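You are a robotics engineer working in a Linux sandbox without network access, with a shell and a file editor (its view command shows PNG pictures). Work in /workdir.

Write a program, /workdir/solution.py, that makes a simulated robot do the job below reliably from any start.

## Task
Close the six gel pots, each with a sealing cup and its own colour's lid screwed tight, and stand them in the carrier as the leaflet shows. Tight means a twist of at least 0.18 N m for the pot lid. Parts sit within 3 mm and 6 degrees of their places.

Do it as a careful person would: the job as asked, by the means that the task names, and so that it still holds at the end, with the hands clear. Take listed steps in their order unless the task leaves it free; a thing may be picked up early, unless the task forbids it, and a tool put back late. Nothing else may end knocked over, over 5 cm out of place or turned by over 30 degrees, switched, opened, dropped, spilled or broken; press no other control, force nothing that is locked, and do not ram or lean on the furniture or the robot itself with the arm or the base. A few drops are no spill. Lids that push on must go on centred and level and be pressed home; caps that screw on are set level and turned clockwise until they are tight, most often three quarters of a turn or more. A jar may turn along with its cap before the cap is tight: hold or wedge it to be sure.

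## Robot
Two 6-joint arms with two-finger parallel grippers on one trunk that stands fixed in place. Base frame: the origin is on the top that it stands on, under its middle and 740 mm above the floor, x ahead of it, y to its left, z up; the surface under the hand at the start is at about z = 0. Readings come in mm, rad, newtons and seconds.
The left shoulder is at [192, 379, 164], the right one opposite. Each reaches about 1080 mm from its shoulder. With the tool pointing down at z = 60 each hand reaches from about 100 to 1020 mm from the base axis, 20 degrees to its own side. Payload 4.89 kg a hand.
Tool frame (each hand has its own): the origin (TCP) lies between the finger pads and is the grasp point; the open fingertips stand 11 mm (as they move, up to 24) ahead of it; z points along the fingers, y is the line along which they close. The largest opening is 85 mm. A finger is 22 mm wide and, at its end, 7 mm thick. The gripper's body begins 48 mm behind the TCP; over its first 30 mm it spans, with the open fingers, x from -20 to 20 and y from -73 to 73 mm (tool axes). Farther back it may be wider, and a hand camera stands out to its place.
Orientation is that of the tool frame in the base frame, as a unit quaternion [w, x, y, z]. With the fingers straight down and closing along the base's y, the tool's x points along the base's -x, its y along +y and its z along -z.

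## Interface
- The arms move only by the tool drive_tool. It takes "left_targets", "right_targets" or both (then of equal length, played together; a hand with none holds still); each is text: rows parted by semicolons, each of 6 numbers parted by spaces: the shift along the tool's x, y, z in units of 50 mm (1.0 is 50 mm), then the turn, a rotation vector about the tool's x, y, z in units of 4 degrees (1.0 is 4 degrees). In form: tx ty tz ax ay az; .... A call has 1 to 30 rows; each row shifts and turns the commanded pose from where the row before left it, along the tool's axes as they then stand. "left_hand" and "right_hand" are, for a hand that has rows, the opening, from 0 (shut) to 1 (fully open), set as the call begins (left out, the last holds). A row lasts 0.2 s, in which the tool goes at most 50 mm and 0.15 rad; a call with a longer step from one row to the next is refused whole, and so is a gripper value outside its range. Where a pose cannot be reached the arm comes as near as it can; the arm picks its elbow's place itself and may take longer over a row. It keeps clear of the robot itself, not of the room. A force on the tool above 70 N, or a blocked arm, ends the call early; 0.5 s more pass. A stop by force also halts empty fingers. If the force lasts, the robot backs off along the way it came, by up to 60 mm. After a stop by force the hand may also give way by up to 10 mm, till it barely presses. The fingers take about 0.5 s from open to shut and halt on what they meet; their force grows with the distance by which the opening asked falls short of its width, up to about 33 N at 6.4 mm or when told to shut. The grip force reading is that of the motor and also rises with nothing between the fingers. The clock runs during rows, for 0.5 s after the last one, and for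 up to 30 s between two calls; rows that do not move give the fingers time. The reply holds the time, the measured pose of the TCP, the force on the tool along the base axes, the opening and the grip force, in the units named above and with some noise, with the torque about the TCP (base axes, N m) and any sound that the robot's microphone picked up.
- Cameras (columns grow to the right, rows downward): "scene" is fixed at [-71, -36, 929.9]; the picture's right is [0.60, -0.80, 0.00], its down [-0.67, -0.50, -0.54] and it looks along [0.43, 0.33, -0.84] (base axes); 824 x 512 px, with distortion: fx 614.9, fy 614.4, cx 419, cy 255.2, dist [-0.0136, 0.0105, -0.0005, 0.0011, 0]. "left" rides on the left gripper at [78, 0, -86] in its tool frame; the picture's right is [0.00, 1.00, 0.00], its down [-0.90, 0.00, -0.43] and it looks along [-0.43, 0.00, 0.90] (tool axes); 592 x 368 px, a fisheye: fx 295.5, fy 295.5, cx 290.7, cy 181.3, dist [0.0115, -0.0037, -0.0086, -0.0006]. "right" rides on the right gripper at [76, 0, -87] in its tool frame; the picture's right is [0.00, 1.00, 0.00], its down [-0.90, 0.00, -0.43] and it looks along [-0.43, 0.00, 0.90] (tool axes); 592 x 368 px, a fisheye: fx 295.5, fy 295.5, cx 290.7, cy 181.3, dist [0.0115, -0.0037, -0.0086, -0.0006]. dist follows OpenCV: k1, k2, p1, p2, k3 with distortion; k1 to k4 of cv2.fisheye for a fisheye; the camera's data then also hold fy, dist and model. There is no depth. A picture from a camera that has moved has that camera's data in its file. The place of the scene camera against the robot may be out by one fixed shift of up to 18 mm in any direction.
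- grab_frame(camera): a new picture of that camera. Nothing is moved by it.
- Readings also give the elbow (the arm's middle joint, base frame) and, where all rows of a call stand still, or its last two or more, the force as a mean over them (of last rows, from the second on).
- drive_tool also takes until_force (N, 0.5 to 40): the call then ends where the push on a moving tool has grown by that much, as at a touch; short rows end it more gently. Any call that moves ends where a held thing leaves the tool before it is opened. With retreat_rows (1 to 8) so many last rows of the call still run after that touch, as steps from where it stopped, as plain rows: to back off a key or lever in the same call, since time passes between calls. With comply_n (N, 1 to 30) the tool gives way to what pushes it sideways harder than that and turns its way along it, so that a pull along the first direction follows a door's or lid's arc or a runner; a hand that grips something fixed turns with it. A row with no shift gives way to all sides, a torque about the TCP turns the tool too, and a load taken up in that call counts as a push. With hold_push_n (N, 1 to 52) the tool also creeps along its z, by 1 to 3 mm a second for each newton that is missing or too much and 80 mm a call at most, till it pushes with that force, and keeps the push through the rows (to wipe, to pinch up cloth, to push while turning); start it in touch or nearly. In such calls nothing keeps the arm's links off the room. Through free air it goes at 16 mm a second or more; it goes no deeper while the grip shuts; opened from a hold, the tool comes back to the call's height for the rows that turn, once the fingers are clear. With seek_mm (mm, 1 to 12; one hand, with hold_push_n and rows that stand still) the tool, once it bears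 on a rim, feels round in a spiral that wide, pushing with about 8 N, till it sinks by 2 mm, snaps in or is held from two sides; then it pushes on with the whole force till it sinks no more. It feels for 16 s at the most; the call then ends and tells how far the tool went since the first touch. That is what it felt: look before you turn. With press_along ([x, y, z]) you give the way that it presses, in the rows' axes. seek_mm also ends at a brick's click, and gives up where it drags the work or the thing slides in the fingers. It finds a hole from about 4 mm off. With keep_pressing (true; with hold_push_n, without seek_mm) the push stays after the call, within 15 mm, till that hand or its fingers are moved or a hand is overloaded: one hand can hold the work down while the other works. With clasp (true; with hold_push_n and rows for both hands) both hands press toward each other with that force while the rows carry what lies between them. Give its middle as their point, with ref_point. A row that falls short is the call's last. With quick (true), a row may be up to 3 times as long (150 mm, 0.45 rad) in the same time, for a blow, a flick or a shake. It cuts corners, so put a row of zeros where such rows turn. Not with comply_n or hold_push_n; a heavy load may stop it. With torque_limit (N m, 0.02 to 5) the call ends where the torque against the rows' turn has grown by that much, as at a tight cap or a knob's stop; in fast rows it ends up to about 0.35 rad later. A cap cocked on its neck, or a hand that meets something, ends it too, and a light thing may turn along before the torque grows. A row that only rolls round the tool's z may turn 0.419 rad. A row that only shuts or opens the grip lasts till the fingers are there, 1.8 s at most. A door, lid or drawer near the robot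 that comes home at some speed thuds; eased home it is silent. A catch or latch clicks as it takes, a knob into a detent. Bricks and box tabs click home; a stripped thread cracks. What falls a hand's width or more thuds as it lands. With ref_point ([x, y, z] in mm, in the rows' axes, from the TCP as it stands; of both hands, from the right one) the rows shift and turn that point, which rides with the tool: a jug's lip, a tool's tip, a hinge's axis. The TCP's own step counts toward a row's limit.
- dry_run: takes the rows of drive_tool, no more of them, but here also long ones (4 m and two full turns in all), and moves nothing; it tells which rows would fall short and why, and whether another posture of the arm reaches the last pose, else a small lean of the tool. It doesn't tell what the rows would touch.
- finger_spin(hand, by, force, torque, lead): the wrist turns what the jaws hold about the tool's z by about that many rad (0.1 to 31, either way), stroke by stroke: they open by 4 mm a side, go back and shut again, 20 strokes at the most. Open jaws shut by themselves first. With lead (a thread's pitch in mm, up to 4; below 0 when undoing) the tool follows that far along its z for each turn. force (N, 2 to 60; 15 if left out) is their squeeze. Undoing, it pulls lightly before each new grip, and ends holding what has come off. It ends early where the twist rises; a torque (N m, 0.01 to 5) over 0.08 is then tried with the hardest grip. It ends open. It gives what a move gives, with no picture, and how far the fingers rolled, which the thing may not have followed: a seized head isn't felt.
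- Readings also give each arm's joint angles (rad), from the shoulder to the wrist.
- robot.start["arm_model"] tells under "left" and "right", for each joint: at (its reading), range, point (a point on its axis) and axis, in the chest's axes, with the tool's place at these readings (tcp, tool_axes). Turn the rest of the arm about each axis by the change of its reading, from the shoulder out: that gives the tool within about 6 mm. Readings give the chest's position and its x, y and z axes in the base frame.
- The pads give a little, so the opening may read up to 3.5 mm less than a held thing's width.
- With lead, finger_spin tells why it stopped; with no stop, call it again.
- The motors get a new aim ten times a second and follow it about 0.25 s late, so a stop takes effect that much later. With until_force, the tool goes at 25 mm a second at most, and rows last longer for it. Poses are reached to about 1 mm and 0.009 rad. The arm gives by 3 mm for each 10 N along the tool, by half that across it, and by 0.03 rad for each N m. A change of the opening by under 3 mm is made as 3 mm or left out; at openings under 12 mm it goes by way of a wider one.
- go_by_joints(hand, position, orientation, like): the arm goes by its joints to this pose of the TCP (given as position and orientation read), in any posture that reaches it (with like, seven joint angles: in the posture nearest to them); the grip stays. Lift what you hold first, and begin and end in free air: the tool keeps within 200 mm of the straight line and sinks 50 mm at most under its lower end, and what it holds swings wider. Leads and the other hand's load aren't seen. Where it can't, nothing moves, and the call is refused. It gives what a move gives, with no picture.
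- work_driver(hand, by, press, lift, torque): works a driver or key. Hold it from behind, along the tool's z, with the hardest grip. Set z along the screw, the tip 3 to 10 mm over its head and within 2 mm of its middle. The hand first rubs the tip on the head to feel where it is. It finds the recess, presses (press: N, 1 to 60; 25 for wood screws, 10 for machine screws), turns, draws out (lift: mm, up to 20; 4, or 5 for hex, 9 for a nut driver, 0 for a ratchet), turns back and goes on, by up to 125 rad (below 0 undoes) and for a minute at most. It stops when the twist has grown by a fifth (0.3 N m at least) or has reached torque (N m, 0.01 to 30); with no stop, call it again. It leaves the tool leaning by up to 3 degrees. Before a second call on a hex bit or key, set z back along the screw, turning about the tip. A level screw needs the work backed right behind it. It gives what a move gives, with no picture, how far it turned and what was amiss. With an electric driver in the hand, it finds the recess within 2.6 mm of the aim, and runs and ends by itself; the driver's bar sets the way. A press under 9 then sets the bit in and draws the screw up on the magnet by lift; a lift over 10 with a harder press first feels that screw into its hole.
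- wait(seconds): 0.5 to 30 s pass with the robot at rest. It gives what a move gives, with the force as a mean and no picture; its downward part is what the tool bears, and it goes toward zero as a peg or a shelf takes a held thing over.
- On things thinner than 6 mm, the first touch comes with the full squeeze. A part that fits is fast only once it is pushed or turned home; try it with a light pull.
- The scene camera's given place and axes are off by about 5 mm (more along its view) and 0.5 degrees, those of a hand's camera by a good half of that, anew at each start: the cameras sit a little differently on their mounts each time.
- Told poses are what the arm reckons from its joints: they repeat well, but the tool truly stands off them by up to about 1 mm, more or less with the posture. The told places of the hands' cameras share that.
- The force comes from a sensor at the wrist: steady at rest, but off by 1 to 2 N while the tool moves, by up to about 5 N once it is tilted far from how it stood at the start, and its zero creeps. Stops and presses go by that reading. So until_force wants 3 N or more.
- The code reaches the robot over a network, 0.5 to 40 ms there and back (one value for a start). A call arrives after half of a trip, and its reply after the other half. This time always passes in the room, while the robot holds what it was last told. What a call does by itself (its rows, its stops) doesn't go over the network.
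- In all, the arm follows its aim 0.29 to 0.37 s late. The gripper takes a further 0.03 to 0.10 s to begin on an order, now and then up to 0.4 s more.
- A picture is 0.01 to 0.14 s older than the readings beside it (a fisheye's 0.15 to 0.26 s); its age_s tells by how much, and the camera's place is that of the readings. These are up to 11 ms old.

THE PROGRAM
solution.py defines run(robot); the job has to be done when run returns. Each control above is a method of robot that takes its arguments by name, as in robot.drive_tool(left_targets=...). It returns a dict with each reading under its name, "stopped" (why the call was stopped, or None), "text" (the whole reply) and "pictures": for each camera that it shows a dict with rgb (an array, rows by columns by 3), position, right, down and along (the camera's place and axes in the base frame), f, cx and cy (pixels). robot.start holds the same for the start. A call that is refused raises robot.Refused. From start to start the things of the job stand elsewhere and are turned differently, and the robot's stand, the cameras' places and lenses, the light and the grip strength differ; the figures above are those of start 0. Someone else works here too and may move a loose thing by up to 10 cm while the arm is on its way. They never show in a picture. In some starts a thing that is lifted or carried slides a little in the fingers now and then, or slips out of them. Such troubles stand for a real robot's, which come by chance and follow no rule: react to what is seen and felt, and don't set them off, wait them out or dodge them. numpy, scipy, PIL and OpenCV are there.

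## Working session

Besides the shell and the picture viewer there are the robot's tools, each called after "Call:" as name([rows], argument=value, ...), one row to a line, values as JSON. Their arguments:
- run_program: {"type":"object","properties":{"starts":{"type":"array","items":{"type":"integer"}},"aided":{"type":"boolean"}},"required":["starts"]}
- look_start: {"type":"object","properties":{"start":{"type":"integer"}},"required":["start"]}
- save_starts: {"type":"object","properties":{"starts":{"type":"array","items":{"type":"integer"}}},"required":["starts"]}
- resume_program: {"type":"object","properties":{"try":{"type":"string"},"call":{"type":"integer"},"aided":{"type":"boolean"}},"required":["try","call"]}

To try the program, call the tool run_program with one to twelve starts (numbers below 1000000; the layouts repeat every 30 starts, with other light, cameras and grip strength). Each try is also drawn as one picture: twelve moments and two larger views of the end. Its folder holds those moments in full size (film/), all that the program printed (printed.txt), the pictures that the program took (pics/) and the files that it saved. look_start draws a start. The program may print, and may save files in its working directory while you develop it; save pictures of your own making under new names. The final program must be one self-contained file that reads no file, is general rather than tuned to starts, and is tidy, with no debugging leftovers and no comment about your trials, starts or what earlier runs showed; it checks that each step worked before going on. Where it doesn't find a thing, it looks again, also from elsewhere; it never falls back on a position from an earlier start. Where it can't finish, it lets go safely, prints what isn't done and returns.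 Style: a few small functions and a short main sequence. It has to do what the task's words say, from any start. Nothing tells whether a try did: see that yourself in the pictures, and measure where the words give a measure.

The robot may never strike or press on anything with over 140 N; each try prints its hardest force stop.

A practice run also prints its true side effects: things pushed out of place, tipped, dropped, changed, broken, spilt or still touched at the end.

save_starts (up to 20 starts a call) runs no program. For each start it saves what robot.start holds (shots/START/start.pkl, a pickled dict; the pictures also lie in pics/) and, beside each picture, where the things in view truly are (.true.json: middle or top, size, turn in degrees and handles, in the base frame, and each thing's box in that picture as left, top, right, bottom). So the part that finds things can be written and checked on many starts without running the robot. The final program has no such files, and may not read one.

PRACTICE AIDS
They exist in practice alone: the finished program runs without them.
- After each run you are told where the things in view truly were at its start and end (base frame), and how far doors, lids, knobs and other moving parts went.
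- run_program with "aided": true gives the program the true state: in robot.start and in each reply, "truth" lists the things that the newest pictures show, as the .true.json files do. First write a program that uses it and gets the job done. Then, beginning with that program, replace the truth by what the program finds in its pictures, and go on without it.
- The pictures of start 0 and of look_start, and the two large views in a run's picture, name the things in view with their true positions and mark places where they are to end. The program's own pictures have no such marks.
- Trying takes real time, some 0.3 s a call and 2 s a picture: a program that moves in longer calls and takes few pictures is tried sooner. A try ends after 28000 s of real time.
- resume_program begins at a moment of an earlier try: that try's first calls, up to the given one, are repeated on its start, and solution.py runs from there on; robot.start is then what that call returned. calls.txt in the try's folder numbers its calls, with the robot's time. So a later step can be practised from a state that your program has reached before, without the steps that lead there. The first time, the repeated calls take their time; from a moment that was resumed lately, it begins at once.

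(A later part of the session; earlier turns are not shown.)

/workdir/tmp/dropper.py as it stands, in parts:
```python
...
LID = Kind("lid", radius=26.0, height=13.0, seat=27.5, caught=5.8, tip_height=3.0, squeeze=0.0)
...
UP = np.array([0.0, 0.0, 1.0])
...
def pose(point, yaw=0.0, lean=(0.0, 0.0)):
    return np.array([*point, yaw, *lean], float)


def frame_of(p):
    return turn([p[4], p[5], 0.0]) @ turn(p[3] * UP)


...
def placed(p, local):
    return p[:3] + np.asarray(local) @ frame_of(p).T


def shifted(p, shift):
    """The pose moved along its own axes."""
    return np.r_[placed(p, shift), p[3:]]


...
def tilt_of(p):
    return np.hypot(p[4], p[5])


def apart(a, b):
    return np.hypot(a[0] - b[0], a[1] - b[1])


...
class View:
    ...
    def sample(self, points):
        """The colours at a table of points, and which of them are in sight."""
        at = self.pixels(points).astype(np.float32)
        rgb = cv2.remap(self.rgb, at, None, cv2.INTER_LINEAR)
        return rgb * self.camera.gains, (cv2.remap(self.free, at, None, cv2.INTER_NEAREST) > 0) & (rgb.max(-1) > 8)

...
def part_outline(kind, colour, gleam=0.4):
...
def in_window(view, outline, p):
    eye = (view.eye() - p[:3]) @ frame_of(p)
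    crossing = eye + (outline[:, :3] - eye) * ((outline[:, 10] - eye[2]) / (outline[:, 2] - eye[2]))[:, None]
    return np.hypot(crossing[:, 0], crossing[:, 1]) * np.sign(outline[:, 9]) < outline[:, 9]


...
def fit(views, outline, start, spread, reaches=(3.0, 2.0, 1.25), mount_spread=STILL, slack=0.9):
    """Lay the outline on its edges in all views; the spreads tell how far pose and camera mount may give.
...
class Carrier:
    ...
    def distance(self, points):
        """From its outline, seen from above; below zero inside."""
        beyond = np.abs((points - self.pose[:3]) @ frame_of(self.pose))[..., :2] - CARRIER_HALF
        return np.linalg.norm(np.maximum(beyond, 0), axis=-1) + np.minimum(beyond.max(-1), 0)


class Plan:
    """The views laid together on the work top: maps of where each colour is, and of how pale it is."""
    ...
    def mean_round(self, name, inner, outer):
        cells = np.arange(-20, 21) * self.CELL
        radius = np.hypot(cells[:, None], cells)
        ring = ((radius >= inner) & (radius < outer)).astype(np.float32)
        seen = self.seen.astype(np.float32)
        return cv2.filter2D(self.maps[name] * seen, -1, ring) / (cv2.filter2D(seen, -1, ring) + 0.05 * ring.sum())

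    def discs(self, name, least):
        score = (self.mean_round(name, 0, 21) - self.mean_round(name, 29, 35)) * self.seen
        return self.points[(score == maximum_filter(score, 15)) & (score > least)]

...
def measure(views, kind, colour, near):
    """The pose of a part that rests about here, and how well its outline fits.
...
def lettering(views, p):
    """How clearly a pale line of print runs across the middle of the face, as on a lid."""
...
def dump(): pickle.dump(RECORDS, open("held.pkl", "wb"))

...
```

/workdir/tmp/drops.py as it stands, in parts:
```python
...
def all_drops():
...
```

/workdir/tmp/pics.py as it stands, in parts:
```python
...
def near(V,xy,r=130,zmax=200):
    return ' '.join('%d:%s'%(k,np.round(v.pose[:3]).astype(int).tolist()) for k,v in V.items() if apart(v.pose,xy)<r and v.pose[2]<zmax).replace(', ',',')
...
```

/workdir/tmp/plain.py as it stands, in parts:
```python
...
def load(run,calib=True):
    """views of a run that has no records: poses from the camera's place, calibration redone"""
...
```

```bash
cd /workdir && cat > tmp/wide.py <<'EOF'
import sys,time
sys.path.insert(0,'/workdir/tmp')
from drops import *
def slide(views, outline, start, reach, heights=(0.0,)):
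    steps = np.linspace(-reach, reach, 2 * int(reach / 1.8) + 1)
    shifts = np.array([(x, y, z) for x in steps for y in steps for z in heights])
    score = np.zeros(len(shifts))
    for view in views:
        rows = outline[in_window(view, outline, start)][::2]
        if len(rows) == 0: continue
        points, outward = placed(start, rows[:, :3]) + shifts[:, None], rows[:, 3:6] @ frame_of(start).T
        (inner, free_in), (outer, free_out) = view.sample(points - 1.3 * outward), view.sample(points + 1.3 * outward)
        fall = ((inner - outer) * rows[:, 6:9]).sum(2) / (inner.mean(2) + outer.mean(2) + 10)
        score += (np.clip(fall, -0.05, 0.15) * (free_in & free_out)).sum(1)
    return np.r_[start[:3] + shifts[score.argmax()], start[3:]], score.max()
def search(views,kind,colour,near):
    outline, face = part_outline(kind, colour), kind.height * UP
    ray = np.mean([view.eye() for view in views], axis=0) - near
    leans=[(0,0)]+[t*np.array([np.cos(a),np.sin(a)]) for t in (0.3,0.6,0.9) for a in np.arange(0,6.2,0.2/t*1.3)]
    starts=[slide(views,outline,shifted(pose(near+ray*(h-near[2])/ray[2],0.,lean),-face),11.,(-4,0,4)) for h in kind.height+np.array([14,26,38,50]) for lean in leans]
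    starts.sort(key=lambda s:-s[1])
    return max((fit(views,outline,s,(5,5,5,0,.2,.2)) for s,_ in starts[:4]),key=lambda f:f[1])
if __name__=='__main__':
    D=[d for d in all_drops() if d['true']][int(sys.argv[1])::2]; R=[]
    for d in D:
        t=d['true']; c=np.array(t['centre']); K=d['K']; views=d['V']
        eye=np.mean([v.eye() for v in views],0); top=c+UP*K.height/2*np.cos(np.radians(min(t['tilt'],90))); on=eye+(top-eye)*(18-eye[2])/(top[2]-eye[2])
        plan=Plan(views,18.); score=(plan.mean_round(d['colour'],0,21)-plan.mean_round(d['colour'],29,35))*plan.seen
        pts=[p for p in plan.discs(d['colour'],0.02) if apart(p,on)<25]
        if not pts: R.append((d['id'],K.name,round(float(d['car'].distance(c))),c[2],t['tilt'],None)); continue
        pt=min(pts,key=lambda p:apart(p,on)); sc=float(score[np.linalg.norm(plan.points-pt,axis=-1)<.1][0])
        p,sh=measure(views,K,d['colour'],pt); t0=time.process_time(); q,sq=search(views,K,d['colour'],pt); dt=time.process_time()-t0
        err=lambda p:(round(float(np.linalg.norm(placed(p,UP*K.height/2)-c)),1),round(np.degrees(tilt_of(p))))
        R.append((d['id'],K.name,round(float(d['car'].distance(c))),c[2],t['tilt'],round(sc,2),round(apart(pt,on)),'m',round(sh,2),*err(p),'w',round(sq,2),*err(q),round(float(lettering(views,q)),2) if K is LID else '',round(dt)))
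    pickle.dump(R,open(f'tmp/wide{sys.argv[1]}.pkl','wb'))
EOF
cat > tmp/wide_show.py <<'EOF'
import pickle
R=sum((pickle.load(open(f'/workdir/tmp/wide{i}.pkl','rb')) for i in (0,1)),[])
for r in sorted(R,key=lambda r:(r[1],r[2]<0,r[4],r[3])):
    if r[4]==0 and r[3] in (12,15,26) and r[5] and r[8]>0.8 and r[9]<3: continue
    print(*r[:-1] if r[5] else r)
print(max(r[-1] for r in R if r[5]))
EOF
time (OMP_NUM_THREADS=1 python tmp/wide.py 0 & OMP_NUM_THREADS=1 python tmp/wide.py 1; wait); python tmp/wide_show.py
```

```text
305.0 cup 129 25.0 0 0.49 5 m 0.99 13.2 0 w 1.0 2.6 0 
313.5 cup 91 25.0 0 0.54 2 m 0.99 13.0 0 w 0.99 1.3 0 
316.2 cup 43 25.0 0 0.53 4 m 0.98 13.0 0 w 0.98 1.5 1 
325.5 cup 103 20.0 6 0.51 1 m 0.99 2.2 6 w 0.99 2.2 6 
328.7 cup 28 21.0 10 0.54 3 m 0.98 0.9 10 w 0.98 0.9 10 
301.5 cup 97 18.0 20 0.22 5 m 0.98 0.7 20 w 0.98 0.7 20 
309.3 cup 148 19.0 21 0.21 5 m 0.98 1.7 21 w 0.98 1.7 21 
328.4 cup 21 19.0 21 0.52 2 m 1.0 1.3 21 w 1.0 1.3 21 
316.7 cup 17 20.0 26 0.38 5 m 0.98 0.6 26 w 0.99 0.6 26 
307.4 cup 25 20.0 26 0.54 3 m 0.95 0.4 25 w 0.95 0.4 25 
316.5 cup 85 21.0 29 0.34 2 m 0.97 0.8 28 w 0.97 0.8 28 
319.5 cup 29 21.0 31 0.36 7 m 0.91 1.3 31 w 0.92 1.3 31 
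305.2 cup 11 22.0 33 0.31 4 m 0.95 2.0 33 w 0.94 2.1 33 
309.7 cup 24 22.0 33 0.36 8 m 0.38 11.4 8 w 0.96 0.7 33 
313.3 cup 11 22.0 33 0.56 7 m 0.88 1.4 32 w 0.92 1.3 32 
303.7 cup 3 38.0 33 0.44 5 m 0.4 22.2 28 w 0.98 1.7 32 
307.9 cup 36 22.0 34 0.36 6 m 0.34 17.6 13 w 0.98 2.0 33 
322.2 cup 12 22.0 34 0.33 11 m 0.28 3.4 12 w 0.95 1.8 33 
309.6 cup 7 23.0 38 0.28 7 m 0.29 23.6 0 w 0.97 1.5 38 
305.4 cup 8 23.0 39 0.33 2 m 0.68 5.3 36 w 0.85 1.4 38 
309.5 cup 6 23.0 40 0.39 7 m 0.31 18.6 7 w 0.92 1.7 39 
313.0 cup 7 23.0 40 0.34 7 m 0.91 0.8 40 w 0.91 1.0 40 
319.1 cup 7 24.0 42 0.35 4 m 0.32 24.4 0 w 0.95 1.7 41 
307.8 cup 19 24.0 42 0.56 9 m 0.98 1.2 42 w 0.98 1.2 42 
322.6 cup 6 24.0 43 0.32 6 m 0.38 25.3 12 w 0.93 1.6 43 
328.3 cup 5 24.0 43 0.29 6 m 0.98 1.2 42 w 0.98 1.1 42 
309.4 cup 15 38.0 45 0.35 4 m 0.36 37.2 7 w 0.94 1.7 44 
307.7 cup 4 26.0 140 0.56 5 m 0.32 10.2 13 w 0.47 5.5 35 
301.0 cup 8 24.0 146 0.33 9 m 0.46 5.1 24 w 0.39 8.1 16 
316.6 cup -43 18.0 0 0.49 6 m 1.0 6.1 0 w 1.0 1.0 1 
316.3 cup -3 28.0 0 0.57 2 m 1.0 16.0 0 w 1.0 1.0 1 
301.3 cup -10 28.0 0 0.61 5 m 0.95 16.0 0 w 0.95 0.9 0 
303.9 cup -40 28.0 0 0.62 2 m 1.0 16.1 0 w 1.0 2.3 1 
305.1 cup -73 28.0 0 0.73 1 m 0.89 16.0 0 w 0.99 1.7 0 
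305.3 cup -80 28.0 0 0.65 3 m 0.85 16.1 0 w 0.92 1.1 1 
311.5 cup -55 28.0 0 0.75 3 m 1.0 16.0 0 w 1.0 1.5 1 
319.4 cup -84 28.0 0 0.71 3 m 0.85 16.1 0 w 0.9 1.1 0 
322.4 cup -72 28.0 0 0.68 2 m 0.76 3.5 5 w 0.91 1.2 0 
325.3 cup -9 28.0 0 0.45 3 m 0.97 16.2 0 w 0.97 2.4 0 
319.3 cup -81 54.0 0 0.56 1 m 0.33 59.7 11 w 0.96 1.6 1 
311.6 cup -11 28.0 2 0.61 3 m 0.95 16.1 0 w 0.94 1.7 1 
303.6 cup -34 24.0 17 0.63 1 m 1.0 1.4 17 w 1.0 1.3 17 
313.4 cup -78 38.0 33 0.5 4 m 0.45 24.6 21 w 0.85 1.6 34 
311.2 cup -11 41.0 47 None
313.1 cup -51 41.0 51 0.39 3 m 0.37 39.9 14 w 0.8 1.0 49 
328.5 cup -41 41.0 51 0.32 3 m 0.28 42.2 0 w 0.82 0.6 49 
303.5 cup -70 28.0 180 0.8 2 m 0.48 16.1 0 w 0.52 8.0 5 
303.10 lid 31 15.0 0 0.93 4 m 0.76 1.6 0 w 0.77 2.8 16 0.02
322.10 lid 6 31.0 2 0.56 3 m 0.98 16.5 0 w 0.95 1.8 2 0.23
309.10 lid 8 30.0 5 0.46 2 m 0.71 15.7 0 w 0.79 1.8 7 0.35
305.8 lid 144 22.0 19 0.94 4 m 0.86 2.0 20 w 0.86 2.0 20 0.2
313.7 lid 98 23.0 21 0.56 9 m 0.75 1.6 21 w 0.78 1.9 23 0.2
328.9 lid 19 24.0 21 0.85 4 m 0.93 1.3 21 w 0.95 1.2 22 0.24
311.9 lid 46 37.0 22 0.6 6 m 0.92 3.1 21 w 0.85 1.9 23 0.17
322.9 lid 45 24.0 23 0.91 5 m 0.94 1.2 22 w 0.93 1.2 24 0.21
305.6 lid 14 25.0 26 0.83 2 m 0.88 2.1 25 w 0.89 2.4 28 0.26
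319.6 lid 34 25.0 26 0.89 3 m 0.86 2.2 23 w 0.9 1.3 26 0.17
325.8 lid 11 26.0 28 0.92 5 m 0.79 2.2 27 w 0.84 2.0 28 0.24
316.9 lid 9 26.0 29 0.81 5 m 0.94 1.7 30 w 0.94 1.9 30 0.34
307.12 lid 33 26.0 29 0.88 3 m 0.65 6.6 17 w 0.91 0.5 29 0.28
309.11 lid 27 27.0 30 0.91 3 m 0.88 0.9 31 w 0.9 0.9 31 0.18
307.11 lid 9 27.0 31 0.91 5 m 0.6 3.2 26 w 0.89 1.5 32 0.2
309.9 lid 6 27.0 32 0.91 2 m 0.86 1.6 31 w 0.86 1.2 32 0.14
313.6 lid 2 33.0 54 0.43 9 m 0.26 16.2 15 w 0.36 1.3 48 0.01
303.12 lid 53 34.0 119 0.49 4 m 0.17 29.1 0 w 0.32 4.8 52 0.0
303.11 lid 39 28.0 145 0.64 6 m 0.95 4.0 20 w 1.0 3.4 45 0.0
311.7 lid 38 25.0 155 0.7 3 m 0.93 3.8 10 w 0.96 2.8 41 0.0
301.8 lid 40 24.0 159 0.95 1 m 0.91 2.1 21 w 0.91 1.5 21 0.01
328.8 lid 3 31.0 178 0.74 2 m 0.82 16.6 0 w 0.9 0.7 40 0.0
328.10 lid 55 15.0 180 0.85 0 m 0.94 0.8 0 w 0.95 1.6 1 0.0
309.8 lid 47 15.0 180 0.85 4 m 0.93 2.3 0 w 0.95 1.8 1 0.1
316.10 lid 58 15.0 180 0.83 1 m 0.96 1.2 0 w 0.96 2.0 2 0.01
319.8 lid 55 15.0 180 0.86 5 m 0.96 2.5 0 w 0.96 1.9 2 0.0
322.8 lid 29 15.0 180 0.92 3 m 0.78 3.1 16 w 0.79 5.1 17 0.07
322.7 lid 46 28.0 180 0.6 11 m 0.78 13.7 0 w 0.8 2.7 3 0.0
307.10 lid -47 31.0 0 0.76 5 m 0.99 16.5 0 w 0.98 0.7 0 0.23
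319.7 lid -49 57.0 0 0.52 16 m 0.26 48.8 14 w 0.95 0.9 1 0.34
313.8 lid -47 58.0 4 0.53 20 m 0.29 49.3 12 w 0.87 1.8 3 0.35
325.9 lid -41 36.0 24 0.57 11 m 0.95 21.6 0 w 0.98 3.2 27 0.31
301.9 lid -18 46.0 27 0.54 13 m 0.52 9.1 7 w 0.87 0.4 28 0.32
301.7 lid -30 47.0 45 0.59 9 m 0.4 33.0 26 w 0.79 1.0 44 0.13
301.6 lid -67 45.0 142 0.67 2 m 0.37 24.6 7 w 0.86 1.1 38 0.01
316.8 lid -34 31.0 180 0.62 5 m 0.82 4.5 19 w 0.71 1.9 5 0.0
316.0 pot 99 24.0 18 0.93 15 m 1.0 1.0 16 w 0.78 4.8 2 
309.0 pot 24 34.0 23 0.86 8 m 0.93 2.3 22 w 0.59 3.0 25 
316.1 pot 16 36.0 32 0.88 15 m 0.71 6.7 13 w 0.46 8.8 20 
303.1 pot 80 30.0 56 0.77 18 m 0.66 1.6 36 w 0.76 6.1 47 
325.1 pot 179 30.0 60 0.85 4 m 0.3 4.1 0 w 0.6 18.2 30 
307.3 pot 60 26.0 180 0.83 11 m 0.82 4.2 17 w 0.7 3.9 19 
309.1 pot 48 26.0 180 0.84 8 m 0.65 6.6 16 w 0.62 8.0 15 
309.2 pot -32 68.0 0 0.43 18 m 0.24 56.4 0 w 0.95 1.0 1 
303.0 pot -63 42.0 112 0.55 3 m 0.33 17.2 0 w 0.48 5.2 52 
4
real	3m59.805s
user	7m33.298s
sys	0m3.352s
```

```bash
cd /workdir && cmp solution.py tmp/final_v4.py && echo same && wc -l src/*.py && cat src/a_head.py src/b_vision.py src/c_find.py
```

```text
same
  116 src/a_head.py
  166 src/b_vision.py
  151 src/c_find.py
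  129 src/d_hand.py
  216 src/e_pick.py
  225 src/f_job.py
 1003 total
"""Stand six gel pots in their carrier, press a sealing cup into each and screw its lid tight.

The left arm does the work, guided by its hand camera. Lengths are in mm and angles in rad.
A pose is (x, y, z, yaw, lean about x, lean about y) in the base frame; a part's pose is that of its foot.
"""
from contextlib import suppress
from dataclasses import dataclass, field
from itertools import permutations

import cv2
import numpy as np
from scipy.ndimage import gaussian_filter1d, maximum_filter
from scipy.optimize import least_squares
from scipy.spatial.transform import Rotation


@dataclass(frozen=True)
class Kind:
    name: str
    radius: float
    height: float
    seat: float  # of its foot over the floor of the carrier's hole, when it is home
    caught: float  # if it stops higher than this over its seat, it rests on the rim
    tip_height: float  # of the fingertips over its foot, when gripped
    squeeze: float  # the opening asked for the grip


POT = Kind("pot", radius=25.0, height=36.0, seat=0.0, caught=5.5, tip_height=14.0, squeeze=0.0)
CUP = Kind("cup", radius=23.0, height=8.0, seat=29.0, caught=6.7, tip_height=4.0, squeeze=42.5)
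LID = Kind("lid", radius=26.0, height=13.0, seat=27.5, caught=5.8, tip_height=3.0, squeeze=0.0)
STACK = (POT, CUP, LID)  # in the leaflet's order

# Circles of the pot, as radius and height.
POT_MOUTH, POT_RIM, POT_GEL = (21.0, 36.0), (22.8, 36.0), (22.7, 24.0)
CUP_RECESS, HOLE_RADIUS, LID_PITCH = 19.0, 26.2, 3.0
MAT_TOP, CARRIER_TOP, HOLE_FLOOR = 8.0, 24.0, 14.0
CARRIER_HALF, LABEL_HALF, LABEL_X, HOLE_XS, PITCH = (87.0, 122.0), (8.0, 30.0), -74.0, (46.0, -32.0), 78.0

# Hue ranges in degrees, and the weights of red, green and blue that set a colour off from what lies around it.
HUES = {"lime": (60, 130), "plum": (245, 315), "peach": (-25, 14)}
TINTS = {"lime": (-0.65, 1.15, -0.5), "plum": (0.0, -1.0, 1.0), "peach": (1.0, -1.8, 0.8)}
WOOD = np.array([0.7, 0.0, -0.7])

WORK_X, WORK_Y = (100.0, 720.0), (-290.0, 900.0)
TRAVEL_HEIGHT, LANE_X = 106.0, 465.0
LEVEL = 0.06  # the greatest tilt that counts as none
WRIST_SPAN, TWIST_STEP = 2.7, 0.14
PATIENCE = 20  # setbacks in a row

UP = np.array([0.0, 0.0, 1.0])
FINGERS_DOWN = np.diag([-1.0, 1.0, -1.0])
STILL = np.zeros(6)


class Setback(Exception):
    """A step didn't work this time."""


class Unfinished(Exception):
    """A step can't be done."""


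# ---------------------------------------------------------------- geometry

def turn(vector):
    return Rotation.from_rotvec(vector).as_matrix()


def wrap(angle):
    return (angle + np.pi) % (2 * np.pi) - np.pi


def pose(point, yaw=0.0, lean=(0.0, 0.0)):
    return np.array([*point, yaw, *lean], float)


def frame_of(p):
    return turn([p[4], p[5], 0.0]) @ turn(p[3] * UP)


def tool_axes(p):
    return frame_of(p) @ FINGERS_DOWN


def placed(p, local):
    return p[:3] + np.asarray(local) @ frame_of(p).T


def shifted(p, shift):
    """The pose moved along its own axes."""
    return np.r_[placed(p, shift), p[3:]]


def raised(p, height):
    return np.r_[p[:3] + height * UP, p[3:]]


def lean_to(normal):
    axis = np.cross(UP, normal)
    size = np.linalg.norm(axis)
    return axis[:2] * np.arctan2(size, normal[2]) / max(size, 1e-9)


def tilt_of(p):
    return np.hypot(p[4], p[5])


def apart(a, b):
    return np.hypot(a[0] - b[0], a[1] - b[1])


def tip_length(gap):
    """How far the fingertips stand ahead of the TCP at this opening."""
    return np.interp(gap, [0, 15, 30, 46, 50, 60, 70, 85], [24.2, 24.6, 23.8, 22.0, 21.2, 19.3, 16.5, 11.1])


# ---------------------------------------------------------------- vision

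class Camera:
    """What all pictures share: the error of the camera's mount and its colour cast."""

    def __init__(self):
        self.mount = np.zeros(6)
        self.gains = np.ones(3, np.float32)


class View:
    """One picture of the hand camera."""

    def __init__(self, camera, picture, hand_pose, gap):
        self.camera, self.picture = camera, picture
        self.rgb = cv2.GaussianBlur(picture["rgb"].astype(np.float32), (0, 0), 0.6)
        self.told_axes = np.array([picture[name] for name in ("right", "down", "along")], float)
        self.free = self.clear_of_fingers(hand_pose, gap)

    def clear_of_fingers(self, hand_pose, gap):
        free = np.pad(np.ones(np.subtract(self.rgb.shape[:2], 6), np.float32), 3)
        tip, half = tip_length(gap), gap / 2
        pad = [(x, y, z) for x in (-13, 13) for y in (half - 1.5, half + 11) for z in (tip + 2, tip - 50)]
        profile = ((half + 2, tip - 40), (half + 22, tip - 38), (half, -60), (75, -60))
        links = [(x, y, z) for x in (-20, 20) for y, z in profile]
        for corners in (pad, links):
            for side in (-1, 1):
                outline = self.pixels(hand_pose[:3] + np.multiply(corners, (1, side, 1)) @ tool_axes(hand_pose).T)
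                cv2.fillConvexPoly(free, cv2.convexHull(outline.astype(np.int32)), 0.0)
        return free

    def eye(self):
        return self.picture["position"] + self.camera.mount[:3] @ self.told_axes

    def pixels(self, points):
        local = (points - self.eye()) @ (turn(self.camera.mount[3:]) @ self.told_axes).T
        off_axis = np.hypot(local[..., 0], local[..., 1]) + 1e-9
        angle = np.arctan2(off_axis, local[..., 2])
        bent = angle * np.polyval([*self.picture["dist"][::-1], 1.0], np.minimum(angle, 1.3) ** 2)
        scale = self.picture["f"] * bent / off_axis
        return local[..., :2] * scale[..., None] + (self.picture["cx"], self.picture["cy"])

    def sample(self, points):
        """The colours at a table of points, and which of them are in sight."""
        at = self.pixels(points).astype(np.float32)
        rgb = cv2.remap(self.rgb, at, None, cv2.INTER_LINEAR)
        return rgb * self.camera.gains, (cv2.remap(self.free, at, None, cv2.INTER_NEAREST) > 0) & (rgb.max(-1) > 8)

    def sees(self, point):
        return self.sample(point + 15 * np.array([[(1, 0, 0), (-1, 0, 0), (0, 1, 0), (0, -1, 0)]]))[1].all()


# An outline is a table of edge points. Its columns: the place, the outward direction, the colour weights that
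# fall off outward, and the radius and height of a circle that the line of sight has to pass:
# inside of it, or outside where the radius is below zero.

def circle(radius, height, contrast, window=(np.inf, 0.0)):
    angles = np.linspace(0, 2 * np.pi, 60, endpoint=False)
    outward = np.c_[np.cos(angles), np.sin(angles), 0 * angles]
    return np.c_[radius * outward + height * UP, outward, np.tile([*contrast, *window], (len(angles), 1))]


def rectangle(centre, half, contrast, step):
    rows = []
    for outward in np.array([(1, 0, 0), (0, 1, 0), (-1, 0, 0), (0, -1, 0)]):
        along = np.cross(UP, outward)
        depth, width = np.abs(outward[:2]) @ half, np.abs(along[:2]) @ half - 3
        for offset in np.linspace(-width, width, int(2 * width / step) + 1):
            rows.append([*(centre + depth * outward + offset * along), *outward, *contrast, np.inf, 0.0])
    return np.array(rows)


def part_outline(kind, colour, gleam=0.4):
    if kind is CUP:
        return np.vstack([circle(CUP.radius, CUP.height, (0.0, 0.3, 0.7)),
                          circle(CUP_RECESS, CUP.height, (-0.3, -0.4, -0.3))])
    if kind is LID:
        return np.vstack([circle(LID.radius, height, TINTS[colour], (-LID.radius, LID.height - height))
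                          for height in (0.0, LID.height)])
    contrast = np.add(TINTS[colour], gleam)
    return np.vstack([circle(*POT_MOUTH, contrast, POT_GEL), circle(*POT_GEL, contrast, POT_MOUTH)])


def carrier_outline(colours):
    labels = [rectangle((LABEL_X, PITCH * (i - 1), 0.7), LABEL_HALF, TINTS[colour], 3)
              for i, colour in enumerate(colours)]
    return np.vstack([rectangle((0, 0, 0), CARRIER_HALF, WOOD, 5), *labels])


def top_outline(stage, colour):
    """What shows, from the robot's side, at a hole that holds so many parts. The origin is the hole's floor."""
    if stage == 0:
        return circle(HOLE_RADIUS, CARRIER_TOP - HOLE_FLOOR - 2, (-0.5, -0.4, -0.1))
    kind = STACK[stage - 1]
    if kind is POT:
        rim = circle(*POT_RIM, -WOOD)
        return rim[rim[:, 0] > -2]
    outline = part_outline(kind, colour)
    outline[:, [2, 10]] += kind.seat
    return outline


def in_window(view, outline, p):
    eye = (view.eye() - p[:3]) @ frame_of(p)
    crossing = eye + (outline[:, :3] - eye) * ((outline[:, 10] - eye[2]) / (outline[:, 2] - eye[2]))[:, None]
    return np.hypot(crossing[:, 0], crossing[:, 1]) * np.sign(outline[:, 9]) < outline[:, 9]


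def slide_onto(views, outline, start, reach, heights=(0.0,)):
    """The start pose, shifted to where the outline has the most contrast."""
    steps = np.linspace(-reach, reach, 2 * int(reach / 1.8) + 1)
    shifts = np.array([(x, y, z) for x in steps for y in steps for z in heights])
    score = np.zeros(len(shifts))
    for view in views:
        rows = outline[in_window(view, outline, start)][::2]
        if len(rows) == 0:
            continue
        points, outward = placed(start, rows[:, :3]) + shifts[:, None], rows[:, 3:6] @ frame_of(start).T
        (inner, free_in), (outer, free_out) = view.sample(points - 1.3 * outward), view.sample(points + 1.3 * outward)
        fall = ((inner - outer) * rows[:, 6:9]).sum(2) / (inner.mean(2) + outer.mean(2) + 10)
        score += (np.clip(fall, -0.05, 0.15) * (free_in & free_out)).sum(1)
    return np.r_[start[:3] + shifts[score.argmax()], start[3:]]


def find_edges(view, outline, p, reach):
    """Search across the outline: which points have an edge, its pixel and normal, and how many are in sight."""
    points, outward = placed(p, outline[:, :3]), outline[:, 3:6] @ frame_of(p).T
    steps = np.arange(-reach - 0.5, reach + 0.6, 0.25)
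    rgb, free = view.sample(points[:, None] + outward[:, None] * steps[:, None])
    in_sight = free.all(1) & in_window(view, outline, p)
    fall = -4 * gaussian_filter1d((rgb * outline[:, None, 6:9]).sum(2), 1.2, axis=1, order=1, mode="nearest")
    peaks = (fall[:, 1:-1] > fall[:, :-2]) & (fall[:, 1:-1] >= fall[:, 2:])
    best = 1 + np.argmax(peaks * fall[:, 1:-1] * (1 - 0.5 * (steps[1:-1] / steps[-1]) ** 2), axis=1)
    before, peak, after = (fall[np.arange(len(best)), best + i] for i in (-1, 0, 1))
    found = in_sight & (peak > before) & (peak >= after) & (peak > 0.025 * rgb.mean((1, 2)))
    offset = steps[best] + 0.125 * (before - after) / np.minimum(before - 2 * peak + after, -1e-6)
    edge = (points + outward * offset[:, None])[found]
    seen = view.pixels(edge)
    along = view.pixels(edge + np.cross(frame_of(p)[:, 2], outward[found])) - seen
    return found, seen, along[:, ::-1] * (1, -1) / np.linalg.norm(along, axis=1, keepdims=True), in_sight.sum()


def fit(views, outline, start, spread, reaches=(3.0, 2.0, 1.25), mount_spread=STILL, slack=0.9):
    """Lay the outline on its edges in all views; the spreads tell how far pose and camera mount may give.

    Returns the pose and the share of the outline in sight that lies on an edge.
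    """
    camera = views[0].camera
    first, spreads = np.r_[start, camera.mount], np.r_[spread, mount_spread]
    basis = np.diag(spreads)[spreads > 0]
    amounts = np.zeros(len(basis))

    def misses(trial):
        p, camera.mount = np.split(first + trial @ basis, 2)
        points = placed(p, outline[:, :3])
        return np.concatenate([((view.pixels(points[found]) - seen) * normal).sum(1)
                               for view, (found, seen, normal, _) in zip(views, edges)])

    for reach in reaches:
        edges = [find_edges(view, outline, start + amounts @ basis[:, :6], reach) for view in views]
        amounts = least_squares(lambda trial: np.r_[misses(trial), trial], amounts,
                                loss="soft_l1", f_scale=0.25 * reach, ftol=1e-4).x
    in_sight = max(sum(edge[3] for edge in edges), 30)
    return start + amounts @ basis[:, :6], np.sum(np.abs(misses(amounts)) < slack) / in_sight


@dataclass
class Part:
    kind: Kind
    colour: str
    pose: np.ndarray

    def __str__(self):
        return f"{self.colour} {self.kind.name}"


@dataclass
class Carrier:
    pose: np.ndarray
    colours: list  # of the labels, along the carrier's y
    found_at: np.ndarray  # its pose before any work was done in it

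    def hole(self, row, colour):
        return placed(self.pose, (HOLE_XS[row], PITCH * (self.colours.index(colour) - 1), HOLE_FLOOR - CARRIER_TOP))

    def distance(self, points):
        """From its outline, seen from above; below zero inside."""
        beyond = np.abs((points - self.pose[:3]) @ frame_of(self.pose))[..., :2] - CARRIER_HALF
        return np.linalg.norm(np.maximum(beyond, 0), axis=-1) + np.minimum(beyond.max(-1), 0)


class Plan:
    """The views laid together on the work top: maps of where each colour is, and of how pale it is."""

    CELL = 2.0

    def __init__(self, views, height):
        xs, ys = np.meshgrid(np.arange(*WORK_X, self.CELL), np.arange(*WORK_Y, self.CELL), indexing="ij")
        self.points = np.dstack([xs, ys, np.full_like(xs, height)])
        total, sums = 1e-9, 0.0
        for view in views:
            rgb, free = view.sample(self.points)
            hue, saturation, _ = cv2.split(cv2.cvtColor(rgb, cv2.COLOR_RGB2HSV))
            layers = [((hue - low) % 360 < high - low) & (saturation > 0.2) for low, high in HUES.values()]
            glare = rgb.min(2) > 190
            weight = free * np.where(glare, 0.1, 1.0) * (100 / np.linalg.norm(self.points - view.eye(), axis=2)) ** 6
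            layers += [np.log(rgb.min(2) + 10), *np.moveaxis(rgb, 2, 0)]
            total, sums = total + weight, sums + weight * np.array(layers)
        self.seen = total > 1e-5
        self.maps = dict(zip([*HUES, "white", "red", "green", "blue"], (sums / total).astype(np.float32)))

    def grey(self):
        """The colour of the mat, as the greater part of what is dull in the picture."""
        rgb = np.stack([self.maps[name][self.seen] for name in ("red", "green", "blue")], 1)
        return np.median(rgb[rgb.min(1) > 0.72 * rgb.max(1)], axis=0)

    def mean_round(self, name, inner, outer):
        cells = np.arange(-20, 21) * self.CELL
        radius = np.hypot(cells[:, None], cells)
        ring = ((radius >= inner) & (radius < outer)).astype(np.float32)
        seen = self.seen.astype(np.float32)
        return cv2.filter2D(self.maps[name] * seen, -1, ring) / (cv2.filter2D(seen, -1, ring) + 0.05 * ring.sum())

    def discs(self, name, least):
        score = (self.mean_round(name, 0, 21) - self.mean_round(name, 29, 35)) * self.seen
        return self.points[(score == maximum_filter(score, 15)) & (score > least)]

    def labels(self, colour):
        mask = cv2.morphologyEx((self.maps[colour] > 0.4).astype(np.uint8), cv2.MORPH_CLOSE, np.ones((3, 3)))
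        for contour in cv2.findContours(mask, cv2.RETR_EXTERNAL, cv2.CHAIN_APPROX_SIMPLE)[0]:
            (column, row), size, _ = cv2.minAreaRect(contour)
            if np.all(np.abs(np.sort(size) * self.CELL - np.multiply(LABEL_HALF, 2)) < 12):
                yield colour, self.points[round(row), round(column)]


def find_carrier(views):
    """The carrier, from its row of three coloured labels and its outline; None if it isn't seen."""
    plan = Plan(views, CARRIER_TOP)
    labels = [label for colour in HUES for label in plan.labels(colour)]
    best, best_share = None, 0.5
    for first, middle, last in permutations(labels, 3):
        span = last[1] - first[1]
        colours = [first[0], middle[0], last[0]]
        in_a_row = abs(np.hypot(*span[:2]) - 2 * PITCH) < 15 and apart(first[1] + span / 2, middle[1]) < 10
        if in_a_row and len(set(colours)) == 3:
            start = shifted(pose(middle[1], np.arctan2(-span[0], span[1])), (-LABEL_X, 0, 0))
            p, share = fit(views, carrier_outline(colours), start, (20, 20, 0, 0.2, 0, 0), (8, 5, 3, 2), slack=2.5)
            if share > best_share:
                best, best_share = Carrier(p, colours, p), share
    return best


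def measure(views, kind, colour, near):
    """The pose of a part that rests about here, and how well its outline fits.

    It stands level on the mat or on the table, or tilted over the mat's edge.
    """
    outline, face = part_outline(kind, colour), kind.height * UP
    slope = 0.36 if kind is CUP else 0.23
    leans = ((slope, 0), (-slope, 0), (0, slope), (0, -slope))
    rests = [(MAT_TOP, (0, 0)), (0.0, (0, 0)), *((6.0, lean) for lean in leans)]
    best, best_share, best_merit = None, 0.0, -1.0
    for height, lean in rests:
        start = slide_onto(views, outline, shifted(pose(np.r_[near[:2], height] + face, 0.0, lean), -face), 9.0)
        spread = (10, 10, 1.0, 0, 0.1, 0.1) if any(lean) else (10, 10, 0.3, 0, 0, 0)
        p, share = fit(views, outline, start, spread, (3, 2, 1.25))
        merit = share - (0.1 if any(lean) else 0.0)
        if merit > best_merit:
            best, best_share, best_merit = p, share, merit
        if share > 0.88 or height == 0 and best_share < 0.3:
            break
    eased, share = fit(views, outline, best, (5, 5, 3, 0, 0.1, 0.1), (2, 1.25))
    if tilt_of(eased) > 1.7 * LEVEL and share > best_share:
        best, best_share = eased, share
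    if tilt_of(best) < LEVEL:
        best = pose((*placed(best, face)[:2], MAT_TOP * (best[2] > MAT_TOP / 2)))
    return best, best_share


def lettering(views, p):
    """How clearly a pale line of print runs across the middle of the face, as on a lid."""
    strips = np.array([[(x, y, LID.height) for x in np.linspace(-11, 11, 12)] for y in (-7, -3, -1.5, 0, 1.5, 3, 7)])
    points = np.concatenate([placed(np.r_[p[:3], yaw, p[4:]], strips) for yaw in np.arange(0, np.pi, 0.15)])
    paler = []
    for view in views:
        rgb, _ = view.sample(points)
        pale = np.median(rgb.min(2) / (rgb.max(2) + 1), axis=1).reshape(-1, len(strips))
        paler.append(pale[:, 1:-1].max(1) - pale[:, [0, -1]].max(1))
    return np.median(paler, axis=0).max()


def identify(views, colour, point):
    """The part that makes this patch of colour, or None."""
    views = [view for view in views if view.sees(point)]
    views = sorted(views, key=lambda view: np.linalg.norm(view.eye() - point))[:3]
    for kind in ((LID, POT) if colour in HUES else (CUP,)) if views else ():
        p, share = measure(views, kind, colour, point)
        if share > 0.58 and (kind is not LID or share + 3 * lettering(views, p) > 1.1):
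            return Part(kind, colour, p)
    return None


def none_at(point, parts):
    return all(apart(point, part.pose) > 35 for part in parts)


def find_parts(views, carrier, around=(0.0, 0.0), radius=np.inf):
    """The loose parts in sight that aren't in the carrier."""
    plan = Plan(views, 18.0)
    parts = []
    for colour, least in (*((colour, 0.47) for colour in HUES), ("white", 0.17)):
        for point in plan.discs(colour, least):
            if apart(point, around) < radius and carrier.distance(point) > 0 and none_at(point, parts):
                parts += filter(None, [identify(views, colour, point)])
    return parts
```

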